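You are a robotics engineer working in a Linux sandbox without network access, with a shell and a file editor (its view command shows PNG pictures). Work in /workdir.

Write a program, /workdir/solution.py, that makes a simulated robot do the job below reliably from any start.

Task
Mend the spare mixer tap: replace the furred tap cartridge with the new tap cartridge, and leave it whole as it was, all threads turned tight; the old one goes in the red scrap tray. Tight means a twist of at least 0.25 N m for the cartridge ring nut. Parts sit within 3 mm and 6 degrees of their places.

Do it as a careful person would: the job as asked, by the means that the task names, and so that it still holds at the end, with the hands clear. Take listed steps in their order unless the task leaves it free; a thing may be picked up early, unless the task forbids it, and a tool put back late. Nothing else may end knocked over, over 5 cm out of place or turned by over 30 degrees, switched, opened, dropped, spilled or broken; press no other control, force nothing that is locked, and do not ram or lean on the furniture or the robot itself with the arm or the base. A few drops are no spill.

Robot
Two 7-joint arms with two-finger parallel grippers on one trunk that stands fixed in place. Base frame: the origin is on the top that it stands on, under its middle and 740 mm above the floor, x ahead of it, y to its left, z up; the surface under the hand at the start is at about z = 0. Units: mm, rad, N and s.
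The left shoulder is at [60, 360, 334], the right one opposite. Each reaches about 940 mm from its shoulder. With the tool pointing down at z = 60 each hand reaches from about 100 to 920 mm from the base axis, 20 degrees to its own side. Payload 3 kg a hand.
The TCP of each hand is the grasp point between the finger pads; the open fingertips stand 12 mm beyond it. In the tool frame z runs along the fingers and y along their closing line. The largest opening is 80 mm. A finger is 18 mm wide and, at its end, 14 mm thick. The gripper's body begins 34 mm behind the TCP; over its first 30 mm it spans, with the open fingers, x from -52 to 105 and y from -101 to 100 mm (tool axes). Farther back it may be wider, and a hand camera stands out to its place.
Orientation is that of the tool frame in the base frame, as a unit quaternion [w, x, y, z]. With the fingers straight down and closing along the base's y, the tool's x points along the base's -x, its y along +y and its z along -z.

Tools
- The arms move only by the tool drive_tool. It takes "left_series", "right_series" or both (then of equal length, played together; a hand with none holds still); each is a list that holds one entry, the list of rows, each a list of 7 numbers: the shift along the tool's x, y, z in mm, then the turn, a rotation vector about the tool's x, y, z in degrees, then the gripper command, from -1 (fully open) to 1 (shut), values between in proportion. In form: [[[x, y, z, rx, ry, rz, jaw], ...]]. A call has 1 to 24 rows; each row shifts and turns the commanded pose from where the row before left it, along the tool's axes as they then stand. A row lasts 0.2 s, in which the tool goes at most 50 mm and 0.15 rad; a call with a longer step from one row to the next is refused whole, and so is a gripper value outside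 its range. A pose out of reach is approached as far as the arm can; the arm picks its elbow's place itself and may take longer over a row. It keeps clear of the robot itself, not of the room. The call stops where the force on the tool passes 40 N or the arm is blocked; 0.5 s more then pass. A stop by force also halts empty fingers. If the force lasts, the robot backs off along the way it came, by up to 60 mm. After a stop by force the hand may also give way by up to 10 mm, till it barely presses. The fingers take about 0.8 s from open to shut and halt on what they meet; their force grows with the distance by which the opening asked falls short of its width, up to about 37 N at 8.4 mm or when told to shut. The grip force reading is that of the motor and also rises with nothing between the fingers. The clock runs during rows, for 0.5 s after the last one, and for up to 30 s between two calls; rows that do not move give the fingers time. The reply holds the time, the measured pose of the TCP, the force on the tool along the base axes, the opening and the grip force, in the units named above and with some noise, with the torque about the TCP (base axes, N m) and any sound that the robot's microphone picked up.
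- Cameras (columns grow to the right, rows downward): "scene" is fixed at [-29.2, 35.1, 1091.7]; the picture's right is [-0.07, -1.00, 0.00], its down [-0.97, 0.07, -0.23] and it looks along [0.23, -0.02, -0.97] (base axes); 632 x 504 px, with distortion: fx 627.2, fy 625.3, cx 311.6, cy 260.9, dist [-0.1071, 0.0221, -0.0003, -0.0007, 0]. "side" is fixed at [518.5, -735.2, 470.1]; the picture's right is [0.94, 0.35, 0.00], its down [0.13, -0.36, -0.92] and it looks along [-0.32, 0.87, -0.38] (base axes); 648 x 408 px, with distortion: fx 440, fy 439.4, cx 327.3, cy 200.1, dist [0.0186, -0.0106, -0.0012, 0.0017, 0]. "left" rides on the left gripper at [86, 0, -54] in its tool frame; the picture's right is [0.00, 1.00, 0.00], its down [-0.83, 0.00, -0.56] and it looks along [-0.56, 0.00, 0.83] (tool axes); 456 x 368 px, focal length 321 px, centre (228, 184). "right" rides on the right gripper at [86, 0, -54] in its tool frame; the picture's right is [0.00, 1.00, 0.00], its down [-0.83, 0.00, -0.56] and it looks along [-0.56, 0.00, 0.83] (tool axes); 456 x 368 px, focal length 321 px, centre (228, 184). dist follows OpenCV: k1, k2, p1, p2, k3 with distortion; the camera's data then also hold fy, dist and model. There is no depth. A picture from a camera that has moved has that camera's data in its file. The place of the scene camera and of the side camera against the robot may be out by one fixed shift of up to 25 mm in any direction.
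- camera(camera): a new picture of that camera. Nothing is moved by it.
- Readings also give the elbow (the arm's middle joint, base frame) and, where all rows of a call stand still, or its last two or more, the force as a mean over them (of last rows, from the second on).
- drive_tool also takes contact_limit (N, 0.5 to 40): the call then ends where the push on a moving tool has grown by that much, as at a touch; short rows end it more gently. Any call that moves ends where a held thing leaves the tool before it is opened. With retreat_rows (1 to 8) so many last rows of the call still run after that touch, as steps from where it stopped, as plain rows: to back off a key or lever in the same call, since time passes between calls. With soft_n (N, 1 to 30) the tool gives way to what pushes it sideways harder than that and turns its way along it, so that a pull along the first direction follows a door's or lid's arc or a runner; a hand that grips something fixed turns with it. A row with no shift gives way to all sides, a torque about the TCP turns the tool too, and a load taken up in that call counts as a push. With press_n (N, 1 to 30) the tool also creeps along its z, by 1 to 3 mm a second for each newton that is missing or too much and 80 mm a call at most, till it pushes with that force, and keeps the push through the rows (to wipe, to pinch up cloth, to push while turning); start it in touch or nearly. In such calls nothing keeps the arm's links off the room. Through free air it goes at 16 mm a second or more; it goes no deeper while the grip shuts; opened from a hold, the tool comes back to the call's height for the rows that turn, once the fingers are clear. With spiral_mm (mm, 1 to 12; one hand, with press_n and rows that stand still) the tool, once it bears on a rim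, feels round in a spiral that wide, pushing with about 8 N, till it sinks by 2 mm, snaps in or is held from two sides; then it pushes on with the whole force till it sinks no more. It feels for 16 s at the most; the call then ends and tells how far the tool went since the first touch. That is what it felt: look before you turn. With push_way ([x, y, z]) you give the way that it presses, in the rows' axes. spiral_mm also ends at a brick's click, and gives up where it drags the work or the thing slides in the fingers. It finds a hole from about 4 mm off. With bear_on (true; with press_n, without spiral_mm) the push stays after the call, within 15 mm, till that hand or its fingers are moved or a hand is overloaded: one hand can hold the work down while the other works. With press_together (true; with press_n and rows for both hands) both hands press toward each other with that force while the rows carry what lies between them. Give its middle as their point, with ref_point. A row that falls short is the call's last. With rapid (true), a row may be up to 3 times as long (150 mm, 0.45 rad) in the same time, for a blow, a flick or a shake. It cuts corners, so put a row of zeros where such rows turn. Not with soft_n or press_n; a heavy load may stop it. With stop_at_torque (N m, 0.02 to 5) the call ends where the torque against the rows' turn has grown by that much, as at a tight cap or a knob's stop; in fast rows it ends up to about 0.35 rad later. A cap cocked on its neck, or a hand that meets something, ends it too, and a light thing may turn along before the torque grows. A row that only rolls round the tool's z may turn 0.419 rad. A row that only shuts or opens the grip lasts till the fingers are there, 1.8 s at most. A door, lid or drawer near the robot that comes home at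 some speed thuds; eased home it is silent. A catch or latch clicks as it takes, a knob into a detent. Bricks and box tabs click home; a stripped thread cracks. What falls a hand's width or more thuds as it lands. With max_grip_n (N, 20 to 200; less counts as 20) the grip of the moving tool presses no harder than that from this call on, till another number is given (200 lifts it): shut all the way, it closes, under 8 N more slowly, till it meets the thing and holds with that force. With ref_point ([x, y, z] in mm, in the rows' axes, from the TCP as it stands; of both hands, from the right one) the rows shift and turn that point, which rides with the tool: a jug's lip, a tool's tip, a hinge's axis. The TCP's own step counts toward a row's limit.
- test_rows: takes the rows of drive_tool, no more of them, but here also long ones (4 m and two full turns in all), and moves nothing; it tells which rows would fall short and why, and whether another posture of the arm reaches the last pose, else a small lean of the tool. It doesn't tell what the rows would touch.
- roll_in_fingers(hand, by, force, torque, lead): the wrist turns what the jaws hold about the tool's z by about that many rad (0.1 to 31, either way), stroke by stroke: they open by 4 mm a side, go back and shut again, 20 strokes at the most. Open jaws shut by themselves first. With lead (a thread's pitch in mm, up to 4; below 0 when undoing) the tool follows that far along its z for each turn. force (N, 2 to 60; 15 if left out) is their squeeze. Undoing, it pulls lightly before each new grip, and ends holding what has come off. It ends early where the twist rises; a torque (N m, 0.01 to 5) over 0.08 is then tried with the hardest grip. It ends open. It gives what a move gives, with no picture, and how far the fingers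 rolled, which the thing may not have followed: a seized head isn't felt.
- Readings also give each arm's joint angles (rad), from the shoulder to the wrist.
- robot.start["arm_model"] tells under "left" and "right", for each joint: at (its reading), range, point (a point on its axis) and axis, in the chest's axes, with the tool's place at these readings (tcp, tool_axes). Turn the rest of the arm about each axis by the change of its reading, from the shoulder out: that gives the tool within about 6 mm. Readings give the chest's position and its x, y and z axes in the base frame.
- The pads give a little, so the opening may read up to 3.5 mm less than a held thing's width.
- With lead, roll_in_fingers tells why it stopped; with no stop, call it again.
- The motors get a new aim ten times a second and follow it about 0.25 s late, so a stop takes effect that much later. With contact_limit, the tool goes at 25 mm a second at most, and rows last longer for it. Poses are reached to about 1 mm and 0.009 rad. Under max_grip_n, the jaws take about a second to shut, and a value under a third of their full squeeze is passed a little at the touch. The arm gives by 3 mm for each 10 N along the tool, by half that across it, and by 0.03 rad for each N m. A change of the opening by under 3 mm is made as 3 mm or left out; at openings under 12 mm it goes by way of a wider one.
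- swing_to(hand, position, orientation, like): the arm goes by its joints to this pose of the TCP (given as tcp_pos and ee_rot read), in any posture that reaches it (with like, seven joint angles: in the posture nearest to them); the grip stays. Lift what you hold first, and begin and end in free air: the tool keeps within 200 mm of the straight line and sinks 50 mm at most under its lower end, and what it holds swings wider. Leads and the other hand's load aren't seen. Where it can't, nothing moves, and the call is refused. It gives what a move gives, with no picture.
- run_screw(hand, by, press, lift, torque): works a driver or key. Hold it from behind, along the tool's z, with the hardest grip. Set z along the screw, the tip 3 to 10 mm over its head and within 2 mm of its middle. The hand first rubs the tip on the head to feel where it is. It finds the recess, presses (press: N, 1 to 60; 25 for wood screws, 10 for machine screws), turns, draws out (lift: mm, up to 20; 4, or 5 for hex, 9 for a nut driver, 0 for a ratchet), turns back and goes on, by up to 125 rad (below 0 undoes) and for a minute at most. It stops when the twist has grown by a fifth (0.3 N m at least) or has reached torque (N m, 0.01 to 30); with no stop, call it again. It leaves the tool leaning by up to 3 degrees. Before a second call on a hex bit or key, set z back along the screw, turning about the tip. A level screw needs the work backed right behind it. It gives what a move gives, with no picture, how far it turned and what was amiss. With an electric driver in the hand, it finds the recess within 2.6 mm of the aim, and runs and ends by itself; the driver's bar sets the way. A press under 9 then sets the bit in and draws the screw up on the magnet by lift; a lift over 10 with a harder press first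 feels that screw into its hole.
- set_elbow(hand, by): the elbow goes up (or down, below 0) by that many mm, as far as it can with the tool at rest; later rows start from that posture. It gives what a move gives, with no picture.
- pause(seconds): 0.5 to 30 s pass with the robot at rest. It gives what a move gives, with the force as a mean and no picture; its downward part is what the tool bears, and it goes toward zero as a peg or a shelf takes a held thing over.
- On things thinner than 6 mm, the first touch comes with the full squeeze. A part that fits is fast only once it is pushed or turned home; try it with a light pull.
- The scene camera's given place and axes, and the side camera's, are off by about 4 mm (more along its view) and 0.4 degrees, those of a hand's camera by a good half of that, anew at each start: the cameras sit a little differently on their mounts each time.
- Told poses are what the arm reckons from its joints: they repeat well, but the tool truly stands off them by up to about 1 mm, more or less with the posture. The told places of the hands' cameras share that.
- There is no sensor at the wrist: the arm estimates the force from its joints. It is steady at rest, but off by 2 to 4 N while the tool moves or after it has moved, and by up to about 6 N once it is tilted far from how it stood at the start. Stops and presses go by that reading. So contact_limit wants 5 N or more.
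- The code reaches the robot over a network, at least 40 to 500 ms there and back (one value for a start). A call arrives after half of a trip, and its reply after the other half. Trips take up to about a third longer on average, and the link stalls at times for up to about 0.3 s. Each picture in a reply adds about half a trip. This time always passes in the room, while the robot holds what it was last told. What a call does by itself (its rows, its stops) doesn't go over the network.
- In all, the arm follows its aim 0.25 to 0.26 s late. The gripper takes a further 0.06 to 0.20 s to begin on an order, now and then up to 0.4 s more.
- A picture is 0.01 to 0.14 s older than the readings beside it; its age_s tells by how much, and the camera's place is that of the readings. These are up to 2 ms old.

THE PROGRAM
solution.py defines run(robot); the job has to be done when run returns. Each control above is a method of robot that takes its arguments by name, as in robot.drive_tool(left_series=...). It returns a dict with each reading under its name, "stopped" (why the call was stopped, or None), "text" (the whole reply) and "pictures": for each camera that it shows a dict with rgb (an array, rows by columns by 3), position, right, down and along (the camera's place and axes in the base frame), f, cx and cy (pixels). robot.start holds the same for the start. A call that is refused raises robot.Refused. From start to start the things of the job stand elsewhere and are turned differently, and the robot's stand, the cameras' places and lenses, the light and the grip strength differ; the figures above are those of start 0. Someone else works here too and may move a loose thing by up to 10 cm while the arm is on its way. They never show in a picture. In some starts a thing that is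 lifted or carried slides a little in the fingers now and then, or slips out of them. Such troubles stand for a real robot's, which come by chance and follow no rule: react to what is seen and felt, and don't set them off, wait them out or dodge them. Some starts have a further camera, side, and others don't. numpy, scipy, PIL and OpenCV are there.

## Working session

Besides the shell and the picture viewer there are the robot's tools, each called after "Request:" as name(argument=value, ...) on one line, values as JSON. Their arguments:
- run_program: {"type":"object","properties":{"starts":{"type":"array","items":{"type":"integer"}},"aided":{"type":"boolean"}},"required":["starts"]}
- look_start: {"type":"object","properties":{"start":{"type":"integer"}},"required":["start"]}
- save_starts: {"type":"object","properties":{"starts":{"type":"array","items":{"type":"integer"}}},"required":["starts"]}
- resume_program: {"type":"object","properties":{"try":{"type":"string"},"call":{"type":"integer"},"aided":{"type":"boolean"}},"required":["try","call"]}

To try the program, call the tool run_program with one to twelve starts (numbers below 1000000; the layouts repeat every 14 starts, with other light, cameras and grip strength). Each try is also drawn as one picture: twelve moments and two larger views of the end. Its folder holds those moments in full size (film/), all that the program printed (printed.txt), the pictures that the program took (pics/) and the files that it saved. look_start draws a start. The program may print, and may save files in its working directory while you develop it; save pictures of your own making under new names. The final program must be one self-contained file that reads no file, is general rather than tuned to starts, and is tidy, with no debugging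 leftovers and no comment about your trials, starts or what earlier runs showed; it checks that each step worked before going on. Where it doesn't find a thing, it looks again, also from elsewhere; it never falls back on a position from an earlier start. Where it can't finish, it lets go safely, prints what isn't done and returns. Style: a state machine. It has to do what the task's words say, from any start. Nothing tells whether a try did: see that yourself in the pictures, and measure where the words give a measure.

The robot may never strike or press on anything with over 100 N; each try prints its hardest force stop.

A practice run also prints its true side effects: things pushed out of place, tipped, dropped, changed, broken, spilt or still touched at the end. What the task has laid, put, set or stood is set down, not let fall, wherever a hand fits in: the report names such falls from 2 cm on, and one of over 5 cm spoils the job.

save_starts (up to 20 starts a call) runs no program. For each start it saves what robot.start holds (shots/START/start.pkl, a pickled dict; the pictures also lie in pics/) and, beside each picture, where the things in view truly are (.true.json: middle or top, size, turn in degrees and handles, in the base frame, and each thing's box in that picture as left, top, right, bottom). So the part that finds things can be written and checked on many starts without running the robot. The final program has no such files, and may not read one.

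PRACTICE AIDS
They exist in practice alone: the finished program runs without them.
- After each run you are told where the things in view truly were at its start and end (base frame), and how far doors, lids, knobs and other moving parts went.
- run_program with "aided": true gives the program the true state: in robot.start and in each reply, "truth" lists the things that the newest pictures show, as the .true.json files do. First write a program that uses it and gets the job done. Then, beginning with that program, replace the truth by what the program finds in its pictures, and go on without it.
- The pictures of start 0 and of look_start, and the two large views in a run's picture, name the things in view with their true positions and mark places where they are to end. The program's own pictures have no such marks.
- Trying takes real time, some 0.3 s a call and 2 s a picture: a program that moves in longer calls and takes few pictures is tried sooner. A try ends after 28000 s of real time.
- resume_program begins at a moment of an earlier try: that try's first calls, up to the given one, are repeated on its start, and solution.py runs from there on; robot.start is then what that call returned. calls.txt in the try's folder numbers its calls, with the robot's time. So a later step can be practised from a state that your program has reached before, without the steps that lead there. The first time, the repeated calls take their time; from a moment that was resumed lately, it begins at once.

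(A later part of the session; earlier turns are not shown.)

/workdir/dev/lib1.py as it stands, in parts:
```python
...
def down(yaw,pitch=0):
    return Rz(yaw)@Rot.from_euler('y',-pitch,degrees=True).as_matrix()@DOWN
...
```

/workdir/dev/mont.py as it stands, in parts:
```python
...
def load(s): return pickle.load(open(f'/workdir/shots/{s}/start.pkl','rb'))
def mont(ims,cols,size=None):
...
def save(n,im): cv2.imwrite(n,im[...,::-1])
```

```bash
cd /workdir/dev; cat > kin.py <<'E'
import numpy as np
from scipy.spatial.transform import Rotation as Rot
def rod(a,t):
    K=np.array([[0,-a[2],a[1]],[a[2],0,-a[0]],[-a[1],a[0],0]]); return np.eye(3)+np.sin(t)*K+(1-np.cos(t))*K@K
class Kin:
    def __init__(s,start,h):
        m=start['arm_model'][h]; s.at=np.array(m['at']); s.lim=np.array(m['range']); c=np.array([0,0,334.])
        s.pt=np.array(m['point'])+c; s.ax=np.array(m['axis']); s.ax/=np.linalg.norm(s.ax,axis=1)[:,None]
        s.tcp=np.array(m['tcp'])+c; s.R=np.array(m['tool_axes']).T
    def fk(s,q):
        R=np.eye(3); t=np.zeros(3); P=[];A=[]
        for i in range(7):
            P.append(R@s.pt[i]+t); A.append(R@s.ax[i])
            r=rod(s.ax[i],q[i]-s.at[i]); t=t+R@(s.pt[i]-r@s.pt[i]); R=R@r
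        return R@s.tcp+t,R@s.R,np.array(P),np.array(A)
    def ik(s,p,R,q,it=60):
        q=np.array(q,float)
        for _ in range(it):
            p0,R0,P,A=s.fk(q); e=np.r_[(p-p0)/300,Rot.from_matrix(R@R0.T).as_rotvec()]
            if np.linalg.norm(e)<1e-3: return q
            J=np.vstack([np.cross(A,p0-P).T/300,A.T]); free=np.ones(7,bool)
            for k in range(3):
                Jf=J*free; dq=Jf.T@np.linalg.solve(Jf@Jf.T+1e-3*np.eye(6),e); dq*=min(1,.4/np.abs(dq).max())
                bad=((q+dq<s.lim[:,0]+.02)|(q+dq>s.lim[:,1]-.02))&free
                if not bad.any(): break
                free&=~bad
            q=np.clip(q+dq,s.lim[:,0]+.02,s.lim[:,1]-.02)
        return None
E
cat > k1.py <<'E'
from kin import *; from mont import load; from lib1 import down
st=load(0); rng=np.random.default_rng(0)
K={h:Kin(st,h) for h in('left','right')}
print(K['right'].fk(np.array([1.014, 0.457, 0.253, 1.892, -0.147, 0.81, -0.23]))[0])
k=K['right']
for r in (150,176,200,220,250,280,780,800):
  for z in (14,55,120,200,300):
    p=np.array([60+r*np.cos(.6),-360+r*np.sin(.6),z]); sols=[]
    for i in range(25):
        q=k.ik(p,down(35),rng.uniform(k.lim[:,0],k.lim[:,1]),40)
        if q is not None: sols.append((min((q-k.lim[:,0])[:6].min(),(k.lim[:,1]-q)[:6].min()),q,k.fk(q)[2][3]))
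    if sols:
        b=max([s for s in sols if s[2][2]>300] or sols,key=lambda s:s[0]); print(r,z,len(sols),'margin %.2f'%b[0],b[1].round(2),'elbow',b[2].round(),'max elbow z %.0f'%max(s[2][2] for s in sols))
    else: print(r,z,'-')
E
python3 k1.py
```

```text
[259.17 239.94 170.09]
150 14 10 margin 0.07 [-0.16  0.31  0.33  2.97 -2.48  0.16  2.02] elbow [ 234. -361.  611.] max elbow z 611
150 55 5 margin 0.06 [ 0.55  0.11  0.34  2.98  2.6  -0.07 -2.32] elbow [ 140. -278.  640.] max elbow z 642
150 120 1 margin 0.04 [-1.63  0.26  2.45  3.    2.69 -0.38 -2.49] elbow [ 111. -382.  656.] max elbow z 656
150 200 -
150 300 -
176 14 15 margin 0.18 [ 0.88  0.32 -0.05  2.85  2.68  0.03 -2.46] elbow [ 177. -225.  607.] max elbow z 609
176 55 6 margin 0.15 [ 0.44  0.15  0.38  2.89  2.65 -0.12 -2.46] elbow [ 160. -280.  634.] max elbow z 641
176 120 1 margin 0.04 [-0.34 -0.16  0.8   2.9  -2.82 -0.38 -3.6 ] elbow [  84. -306.  655.] max elbow z 655
176 200 -
176 300 -
200 14 9 margin 0.20 [ 0.99  0.33 -0.07  2.84  2.38  0.03 -2.06] elbow [ 163. -213.  607.] max elbow z 607
200 55 7 margin 0.13 [ 0.17  0.19  0.74  2.9   2.24 -0.16 -1.95] elbow [ 167. -285.  633.] max elbow z 638
200 120 4 margin 0.08 [ 1.9  -0.15 -1.16  2.83  2.78 -0.4  -2.68] elbow [ 136. -349.  651.] max elbow z 652
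200 200 -
200 300 9 margin 0.05 [-0.25 -1.61  0.69  2.99  0.7   1.73 -0.76] elbow [-235. -230.  385.] max elbow z 425
220 14 17 margin 0.22 [ 0.96  0.33 -0.03  2.82  2.21  0.01 -1.89] elbow [ 166. -213.  606.] max elbow z 607
220 55 8 margin 0.26 [ 0.27  0.23  0.54  2.78  2.5  -0.2  -2.33] elbow [ 185. -281.  625.] max elbow z 628
220 120 5 margin 0.06 [ 2.13  0.14 -1.65  2.76 -2.8  -0.41 -3.59] elbow [ 111. -286.  648.] max elbow z 648
220 200 -
220 300 8 margin 0.10 [-0.37 -1.61  0.78  2.94  0.79  1.75 -0.84] elbow [-215. -191.  381.] max elbow z 487
250 14 14 margin 0.37 [ 0.61  0.39  0.2   2.66  2.45 -0.12 -2.27] elbow [ 212. -235.  595.] max elbow z 602
250 55 16 margin 0.05 [-0.7  -0.57  1.82  2.99  1.57  0.55 -1.03] elbow [ -31. -178.  590.] max elbow z 638
250 120 6 margin 0.13 [ 2.59 -0.18 -1.87  2.67  2.73 -0.45 -2.65] elbow [ 170. -335.  640.] max elbow z 641
250 200 -
250 300 6 margin 0.17 [-0.45 -1.54  0.85  2.87  0.87  1.72 -0.86] elbow [-195. -166.  398.] max elbow z 503
280 14 14 margin 0.29 [-2.23 -0.43  2.57  2.75 -1.69 -0.23  1.47] elbow [ 214. -233.  592.] max elbow z 610
280 55 14 margin 0.16 [ 0.33  0.34  0.39  2.56  2.7  -0.3  -2.64] elbow [ 217. -273.  607.] max elbow z 618
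280 120 14 margin 0.07 [-0.41  0.27  1.17  2.59  2.6  -0.5  -2.53] elbow [ 197. -337.  630.] max elbow z 634
280 200 9 margin 0.10 [-0.49 -1.58  1.27  2.93  1.27  1.64 -0.91] elbow [-181. -141.  356.] max elbow z 461
280 300 11 margin 0.23 [-0.49 -1.43  0.9   2.81  0.9   1.64 -0.84] elbow [-179. -158.  428.] max elbow z 600
780 14 10 margin 0.45 [ 0.39  1.27  0.4   0.91 -0.45  1.03  0.15] elbow [ 348. -207.  354.] max elbow z 354
780 55 7 margin 0.55 [ 0.4   1.17  0.37  0.97 -0.39  1.05  0.13] elbow [ 345. -208.  385.] max elbow z 385
780 120 11 margin 0.70 [ 0.66  1.02 -0.11  1.02  0.1   1.1  -0.05] elbow [ 312. -175.  428.] max elbow z 428
780 200 11 margin 0.80 [ 0.56  0.93  0.08  0.98 -0.06  1.23  0.01] elbow [ 313. -195.  457.] max elbow z 457
780 300 13 margin 0.61 [ 0.35  1.    0.62  0.71 -0.51  1.53  0.13] elbow [ 327. -211.  449.] max elbow z 456
800 14 -
800 55 12 margin 0.43 [ 0.64  1.3  -0.09  0.68  0.09  1.16 -0.04] elbow [ 327. -172.  339.] max elbow z 339
800 120 11 margin 0.56 [ 0.57  1.17  0.06  0.76 -0.06  1.22  0.01] elbow [ 329. -181.  383.] max elbow z 383
800 200 17 margin 0.57 [ 0.65  1.1  -0.12  0.67  0.11  1.37 -0.04] elbow [ 320. -176.  404.] max elbow z 404
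800 300 -/workdir/dev/kin.py:23: RuntimeWarning: divide by zero encountered in scalar divide
  Jf=J*free; dq=Jf.T@np.linalg.solve(Jf@Jf.T+1e-3*np.eye(6),e); dq*=min(1,.4/np.abs(dq).max())
```

```bash
cd /workdir; ls; ls dev runs shots; cat dev/lib1.py; cat dev/kin.py
```

```text
dev
pics
runs
shots
solution.py
start0
dev:
k1.py
kin.py
lib0.py
lib1.py
m1.png
m2.png
m3.png
mont.py
pr.sh
sh.py

runs:
002_start0
003_start0
004_start0
005_start0
006_start0
007_start0
008_start0
009_start0
010_start0
011_start0
012_start0
013_start0
014_start0

shots:
0
1
10
11
12
13
2
3
4
5
6
7
8
9
import numpy as np, cv2, pickle
from scipy.spatial.transform import Rotation as Rot
np.set_printoptions(precision=2,suppress=True,linewidth=200)
def q2R(q): return Rot.from_quat([q[1],q[2],q[3],q[0]]).as_matrix()
def R2q(R):
    x,y,z,w=Rot.from_matrix(R).as_quat(); return [float(w),float(x),float(y),float(z)]
def Rz(d): return Rot.from_euler('z',d,degrees=True).as_matrix()
DOWN=np.diag([-1.,1.,-1.])
def down(yaw,pitch=0):
    return Rz(yaw)@Rot.from_euler('y',-pitch,degrees=True).as_matrix()@DOWN
def tr(r):
    print('     T',' | '.join(f"{t['name'][:9]} {t['centre']} {t['yaw']} {t['tilt']}" for t in r.get('truth',[]) if any(k in t['name'] for k in('cartridge','lever','nut'))))
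class Bot:
    def __init__(s,robot):
        s.r=robot; s.last=robot.start; s.jaw={h:(-1. if robot.start[h+'_opening']>70 else 1.) for h in('left','right')}
        s.cmd={h:s.pose(h) for h in ('left','right')}
    def upd(s,h,r,tag=''):
        s.last=r; p,R=s.pose(h); pc,Rc=s.cmd[h]
        ex=[l for l in r['text'].split('\n') if not l.startswith(('chest','left_','right_','t:','right joints','left joints','stopped'))]
        F=r.get(h+'_mean force',r[h+'_wrist_force'])
        print(f"{tag:14s} t{r['t']} p{p} e{p-pc} r{np.degrees(Rot.from_matrix(R@Rc.T).as_rotvec())} F{F} M{r[h+'_ft_torque']} o{r[h+'_opening']} g{r[h+'_gripper_force']}",(r['stopped'] or '')[:90],ex or '')
        return r
    def pose(s,h): return np.array(s.last[h+'_tcp_pos'],float),q2R(s.last[h+'_ee_rot'])
    def rows(s,h,p,R,step=45,rstep=0.14):
        p0,R0=s.cmd[h]; p=np.array(p,float)
        rv=Rot.from_matrix(R0.T@R).as_rotvec()
        if np.linalg.norm(rv[:2])<1e-6 and np.linalg.norm(p-p0)<1e-6: rstep=0.4
        n=int(max(1,np.ceil(np.linalg.norm(p-p0)/step),np.ceil(np.linalg.norm(rv)/rstep)))
        out=[]
        for i in range(n):
            Ri=R0@Rot.from_rotvec(rv*i/n).as_matrix()
            out.append([*map(float,Ri.T@(p-p0)/n),*map(float,np.degrees(rv/n)),s.jaw[h]])
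        return out
    def drive(s,h,rows,tag='',**kw):
        for i in range(0,len(rows),24):
            r=s.r.drive_tool(**{h+'_series':[rows[i:i+24]]},**kw)
            p,R=s.cmd[h]; p0=p
            for w in rows[i:i+24]:
                p=p+R@np.array(w[:3]); R=R@Rot.from_rotvec(np.radians(w[3:6])).as_matrix()
            s.last=r
            if r['stopped'] or 'press_n' in kw:
                m,Rm=s.pose(h); d=p-p0
                if np.linalg.norm(d)>1 and 'press_n' not in kw: p=p0+d*((m-p0)@d)/(d@d)
                else: p=m;R=Rm
                if 'stop_at_torque' in kw: R=Rm
            s.cmd[h]=(p,R); s.upd(h,r,tag)
            if r['stopped']: break
        return r
    def move(s,h,p,R=None,step=45,still=0,**kw):
        if R is None: R=s.cmd[h][1]
        return s.drive(h,s.rows(h,p,R,step)+[[0,0,0,0,0,0,s.jaw[h]]]*still,'move',**kw)
    def swing(s,h,p,R,**kw):
        r=s.r.swing_to(hand=h,position=list(map(float,p)),orientation=R2q(R),**kw); s.cmd[h]=(np.array(p,float),R); return s.upd(h,r,'swing')
    def grip(s,h,j,**kw):
        s.jaw[h]=j
        return s.drive(h,[[0,0,0,0,0,0,j]]*3,'grip',**kw)
    def pic(s,c,name):
        r=s.r.camera(camera=c); p=r['pictures'][c]
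        pickle.dump({'pic':p,'truth':r.get('truth'),'rd':{k:v for k,v in s.last.items() if k not in('pictures','truth')}},open(name+'.pkl','wb'))
        cv2.imwrite(name+'.png',p['rgb'][...,::-1]); tr(r); return r
    def view(s,h,target,dist,yaw,pitch=0):
        R=down(yaw,pitch); al=R@np.array([-.5634,0,.8262])
        p=np.array(target)-dist*al-R@np.array([86,0,-54.])
        return p,R
import numpy as np
from scipy.spatial.transform import Rotation as Rot
def rod(a,t):
    K=np.array([[0,-a[2],a[1]],[a[2],0,-a[0]],[-a[1],a[0],0]]); return np.eye(3)+np.sin(t)*K+(1-np.cos(t))*K@K
class Kin:
    def __init__(s,start,h):
        m=start['arm_model'][h]; s.at=np.array(m['at']); s.lim=np.array(m['range']); c=np.array([0,0,334.])
        s.pt=np.array(m['point'])+c; s.ax=np.array(m['axis']); s.ax/=np.linalg.norm(s.ax,axis=1)[:,None]
        s.tcp=np.array(m['tcp'])+c; s.R=np.array(m['tool_axes']).T
    def fk(s,q):
        R=np.eye(3); t=np.zeros(3); P=[];A=[]
        for i in range(7):
            P.append(R@s.pt[i]+t); A.append(R@s.ax[i])
            r=rod(s.ax[i],q[i]-s.at[i]); t=t+R@(s.pt[i]-r@s.pt[i]); R=R@r
        return R@s.tcp+t,R@s.R,np.array(P),np.array(A)
    def ik(s,p,R,q,it=60):
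        q=np.array(q,float)
        for _ in range(it):
            p0,R0,P,A=s.fk(q); e=np.r_[(p-p0)/300,Rot.from_matrix(R@R0.T).as_rotvec()]
            if np.linalg.norm(e)<1e-3: return q
            J=np.vstack([np.cross(A,p0-P).T/300,A.T]); free=np.ones(7,bool)
            for k in range(3):
                Jf=J*free; dq=Jf.T@np.linalg.solve(Jf@Jf.T+1e-3*np.eye(6),e); dq*=min(1,.4/np.abs(dq).max())
                bad=((q+dq<s.lim[:,0]+.02)|(q+dq>s.lim[:,1]-.02))&free
                if not bad.any(): break
                free&=~bad
            q=np.clip(q+dq,s.lim[:,0]+.02,s.lim[:,1]-.02)
        return None
```

```bash
cd /workdir; cat dev/mont.py dev/sh.py dev/pr.sh; ls shots/0 shots/0/pics; cat shots/0/pics/*scene*.true.json | head -120; ls runs/*
```

```text
import sys,pickle,numpy as np,cv2
def load(s): return pickle.load(open(f'/workdir/shots/{s}/start.pkl','rb'))
def mont(ims,cols,size=None):
    if size is None: size=(max(i.shape[1] for i in ims),max(i.shape[0] for i in ims))
    out=[]
    for i in ims:
        c=np.zeros((size[1],size[0],3),np.uint8)
        s=min(size[0]/i.shape[1],size[1]/i.shape[0])
        j=cv2.resize(i,None,fx=s,fy=s,interpolation=cv2.INTER_AREA if s<1 else cv2.INTER_CUBIC)
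        c[:j.shape[0],:j.shape[1]]=j[:size[1],:size[0]]; out.append(c)
    while len(out)%cols: out.append(np.zeros_like(out[0]))
    return np.vstack([np.hstack(out[i:i+cols]) for i in range(0,len(out),cols)])
def save(n,im): cv2.imwrite(n,im[...,::-1])
import sys,glob;sys.path.insert(0,'/workdir/dev')
from mont import *
d=glob.glob(f'/workdir/runs/{sys.argv[1]}*')[0]; cols=int(sys.argv[2]); sc=float(sys.argv[3])
ims=[cv2.rotate(cv2.imread(f'{d}/{n}.png'),cv2.ROTATE_180)[...,::-1].copy() for n in sys.argv[4:]]
for i,n in zip(ims,sys.argv[4:]): cv2.putText(i,n,(5,360),0,.6,(255,255,0),1)
save('/workdir/dev/m1.png',mont(ims,cols,(int(456*sc),int(368*sc))))
#!/bin/bash
sed -E 's/right_//g; s/left_/L/g; s/ ; L?joint angles[^;]*//; s/ ; L?elbow[^;]*//; s/ ; (right|left) joints allow[^;]*//; s/ ; L?ee_rot[^;]*//' runs/$1*/printed.txt
shots/0:
pics
start.pkl

shots/0/pics:
000_left.json
000_left.png
000_left.true.json
000_right.json
000_right.png
000_right.true.json
000_scene.json
000_scene.png
000_scene.true.json
000_side.json
000_side.png
000_side.true.json
{"time_s": 0.0, "things": [{"name": "new tap cartridge", "centre": [171.0, -5.0, 34.0], "size": [35.0, 35.0, 68.0], "yaw": -99.0, "tilt": 0, "foot_top_z": [0.0, 68.0], "box": [307, 282, 327, 305]}, {"name": "cartridge ring nut", "centre": [260.0, 240.0, 96.0], "size": [50.0, 50.0, 25.0], "yaw": 180.0, "tilt": 0, "foot_top_z": [84.0, 109.0], "box": [152, 230, 183, 259]}, {"name": "mixer lever", "centre": [260.0, 274.0, 129.0], "size": [42.0, 110.0, 32.0], "yaw": 180.0, "tilt": 0, "foot_top_z": [114.0, 145.0], "box": [105, 224, 177, 253]}, {"name": "scrap dish", "top": [255.0, -260.0, 4.0], "size": [124.0, 94.0], "yaw": -90.0}, {"name": "leaflet", "centre": [572.0, 45.0, 133.0], "size": [420.0, 193.0, 265.0], "yaw": -94.0,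 "tilt": 0, "foot_top_z": [0.0, 265.0], "box": [133, -9, 398, 139]}, {"name": "hobby tool box lid", "centre": [684.0, 590.0, 167.0], "handles": [[578.0, 590.0, 131.0]], "moves": "turns", "axis": [0.0, 1.0, 0.0], "pivot": [791.0, 590.0, 125.0], "now": -0.0, "shut_open": [0.0, 105.0], "box": [-22, -5, 79, 81]}]}runs/002_start0:
calls.txt
cart1.pkl
cart1.png
film
film.png
leaf1.pkl
leaf1.png
leaf2.pkl
leaf2.png
leaf3.pkl
leaf3.png
pics
printed.txt
solution.py
tap1.pkl
tap1.png
tap2.pkl
tap2.png
x0.pkl
x0.png

runs/003_start0:
a1.pkl
a1.png
a10.pkl
a10.png
a2.pkl
a2.png
a3.pkl
a3.png
a4.pkl
a4.png
a5.pkl
a5.png
a6.pkl
a6.png
a7.pkl
a7.png
a8.pkl
a8.png
a9.pkl
a9.png
calls.txt
film
film.png
pics
printed.txt
solution.py

runs/004_start0:
b0.pkl
b0.png
b1.pkl
b1.png
calls.txt
film
film.png
pics
printed.txt
solution.py

runs/005_start0:
c0.pkl
c0.png
c1.pkl
c1.png
c10.pkl
c10.png
c2.pkl
c2.png
c3.pkl
c3.png
c4.pkl
c4.png
c5.pkl
c5.png
c6.pkl
c6.png
c7.pkl
c7.png
c8.pkl
c8.png
c9.pkl
c9.png
calls.txt
d0.pkl
d0.png
d1.pkl
d1.png
d2.pkl
d2.png
d3.pkl
d3.png
film
film.png
pics
printed.txt
solution.py

runs/006_start0:
calls.txt
e0.pkl
e0.png
e1.pkl
e1.png
e2.pkl
e2.png
e3.pkl
e3.png
e4.pkl
e4.png
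e5.pkl
e5.png
e6.pkl
e6.png
e7.pkl
e7.png
film
film.png
pics
printed.txt
solution.py

runs/007_start0:
calls.txt
f0.pkl
f0.png
f1.pkl
f1.png
f2.pkl
f2.png
f3.pkl
f3.png
f4.pkl
f4.png
f5.pkl
f5.png
film
film.png
pics
printed.txt
solution.py

runs/008_start0:
calls.txt
f3.pkl
f3.png
f4.pkl
f4.png
f5.pkl
f5.png
f6.pkl
f6.png
f7.pkl
f7.png
f8.pkl
f8.png
f9.pkl
f9.png
film
film.png
pics
printed.txt
solution.py

runs/009_start0:
calls.txt
f5.pkl
f5.png
f6.pkl
f6.png
f7.pkl
f7.png
f8.pkl
f8.png
f9.pkl
f9.png
film
film.png
pics
printed.txt
solution.py

runs/010_start0:
calls.txt
f5.pkl
f5.png
f6.pkl
f6.png
f7.pkl
f7.png
f8.pkl
f8.png
f9.pkl
f9.png
film
film.png
pics
printed.txt
solution.py

runs/011_start0:
calls.txt
f6.pkl
f6.png
film
film.png
pics
printed.txt
solution.py

runs/012_start0:
calls.txt
f6.pkl
f6.png
film
film.png
pics
printed.txt
solution.py

runs/013_start0:
calls.txt
f6.pkl
f6.png
film
film.png
pics
printed.txt
solution.py

runs/014_start0:
calls.txt
f6.pkl
f6.png
film
film.png
pics
printed.txt
solution.py
```

```bash
cd /workdir; python3 - <<'E'
import sys; sys.path.insert(0,'dev')
from mont import *
ims=[load(s)['pictures']['scene']['rgb'] for s in range(14)]
save('dev/m2.png',mont(ims[:8],4,(500,400)))
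save('dev/m3.png',mont(ims[8:],3,(600,460)))
E
python3 dev/sh.py 003 4 1 a1 a2 a3 a4 a5 a6 a7 a8 a9 a10
```

```text
(no output)
```

View /workdir/dev/m2.png

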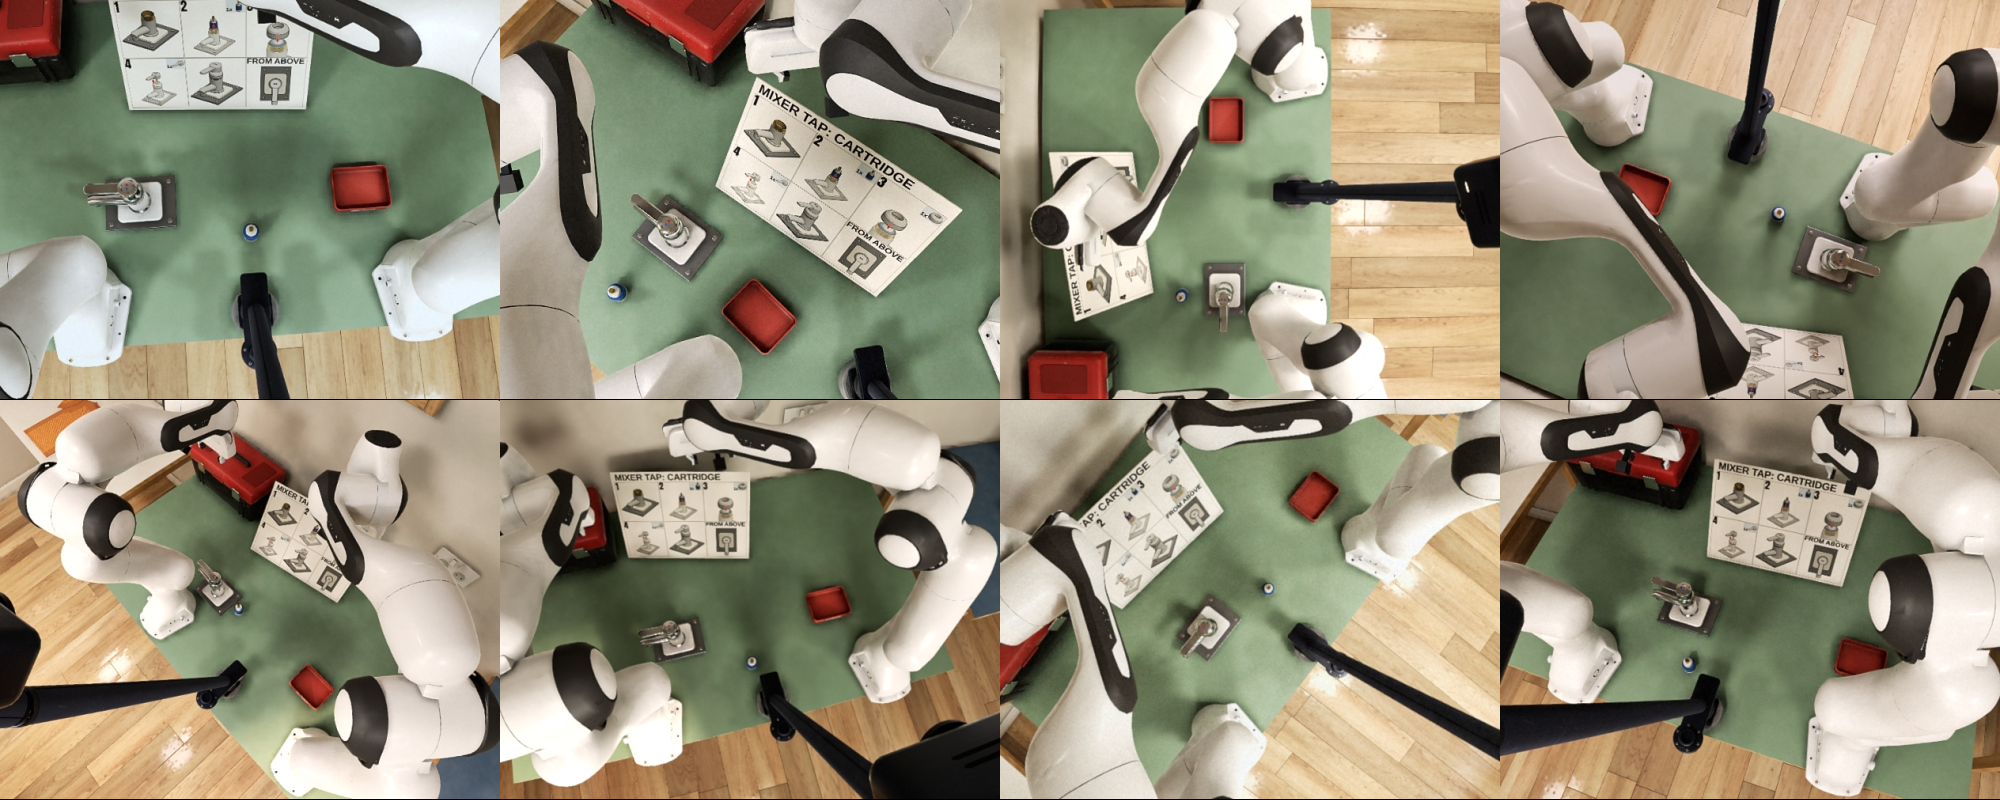

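View /workdir/dev/m1.png

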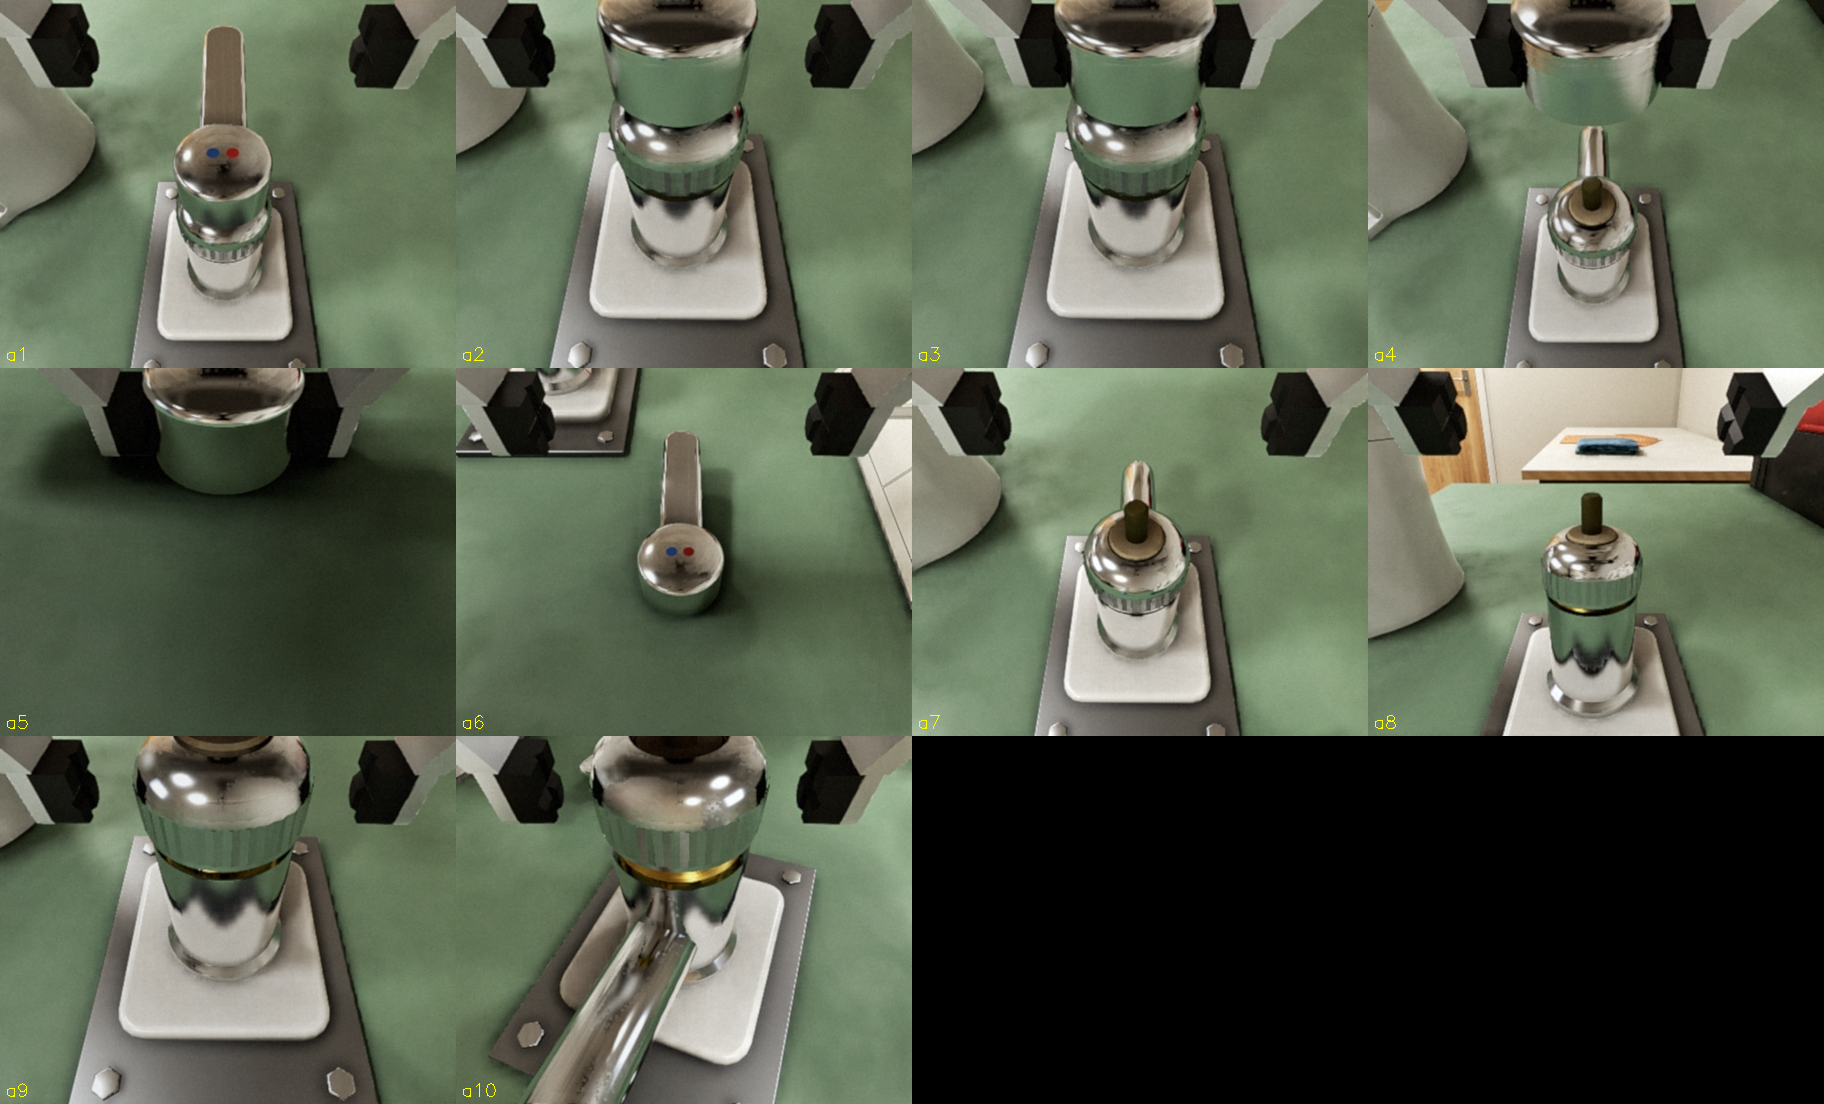

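```bash
cd /workdir; python3 dev/sh.py 005 5 0.85 c0 c1 c2 c3 c4 c5 c6 c7 c8 c9 c10 d0 d1 d2 d3; cp dev/m1.png dev/m2.png; python3 dev/sh.py 006 4 1 e0 e1 e2 e3 e4 e5 e6 e7
```

```text
(no output)
```

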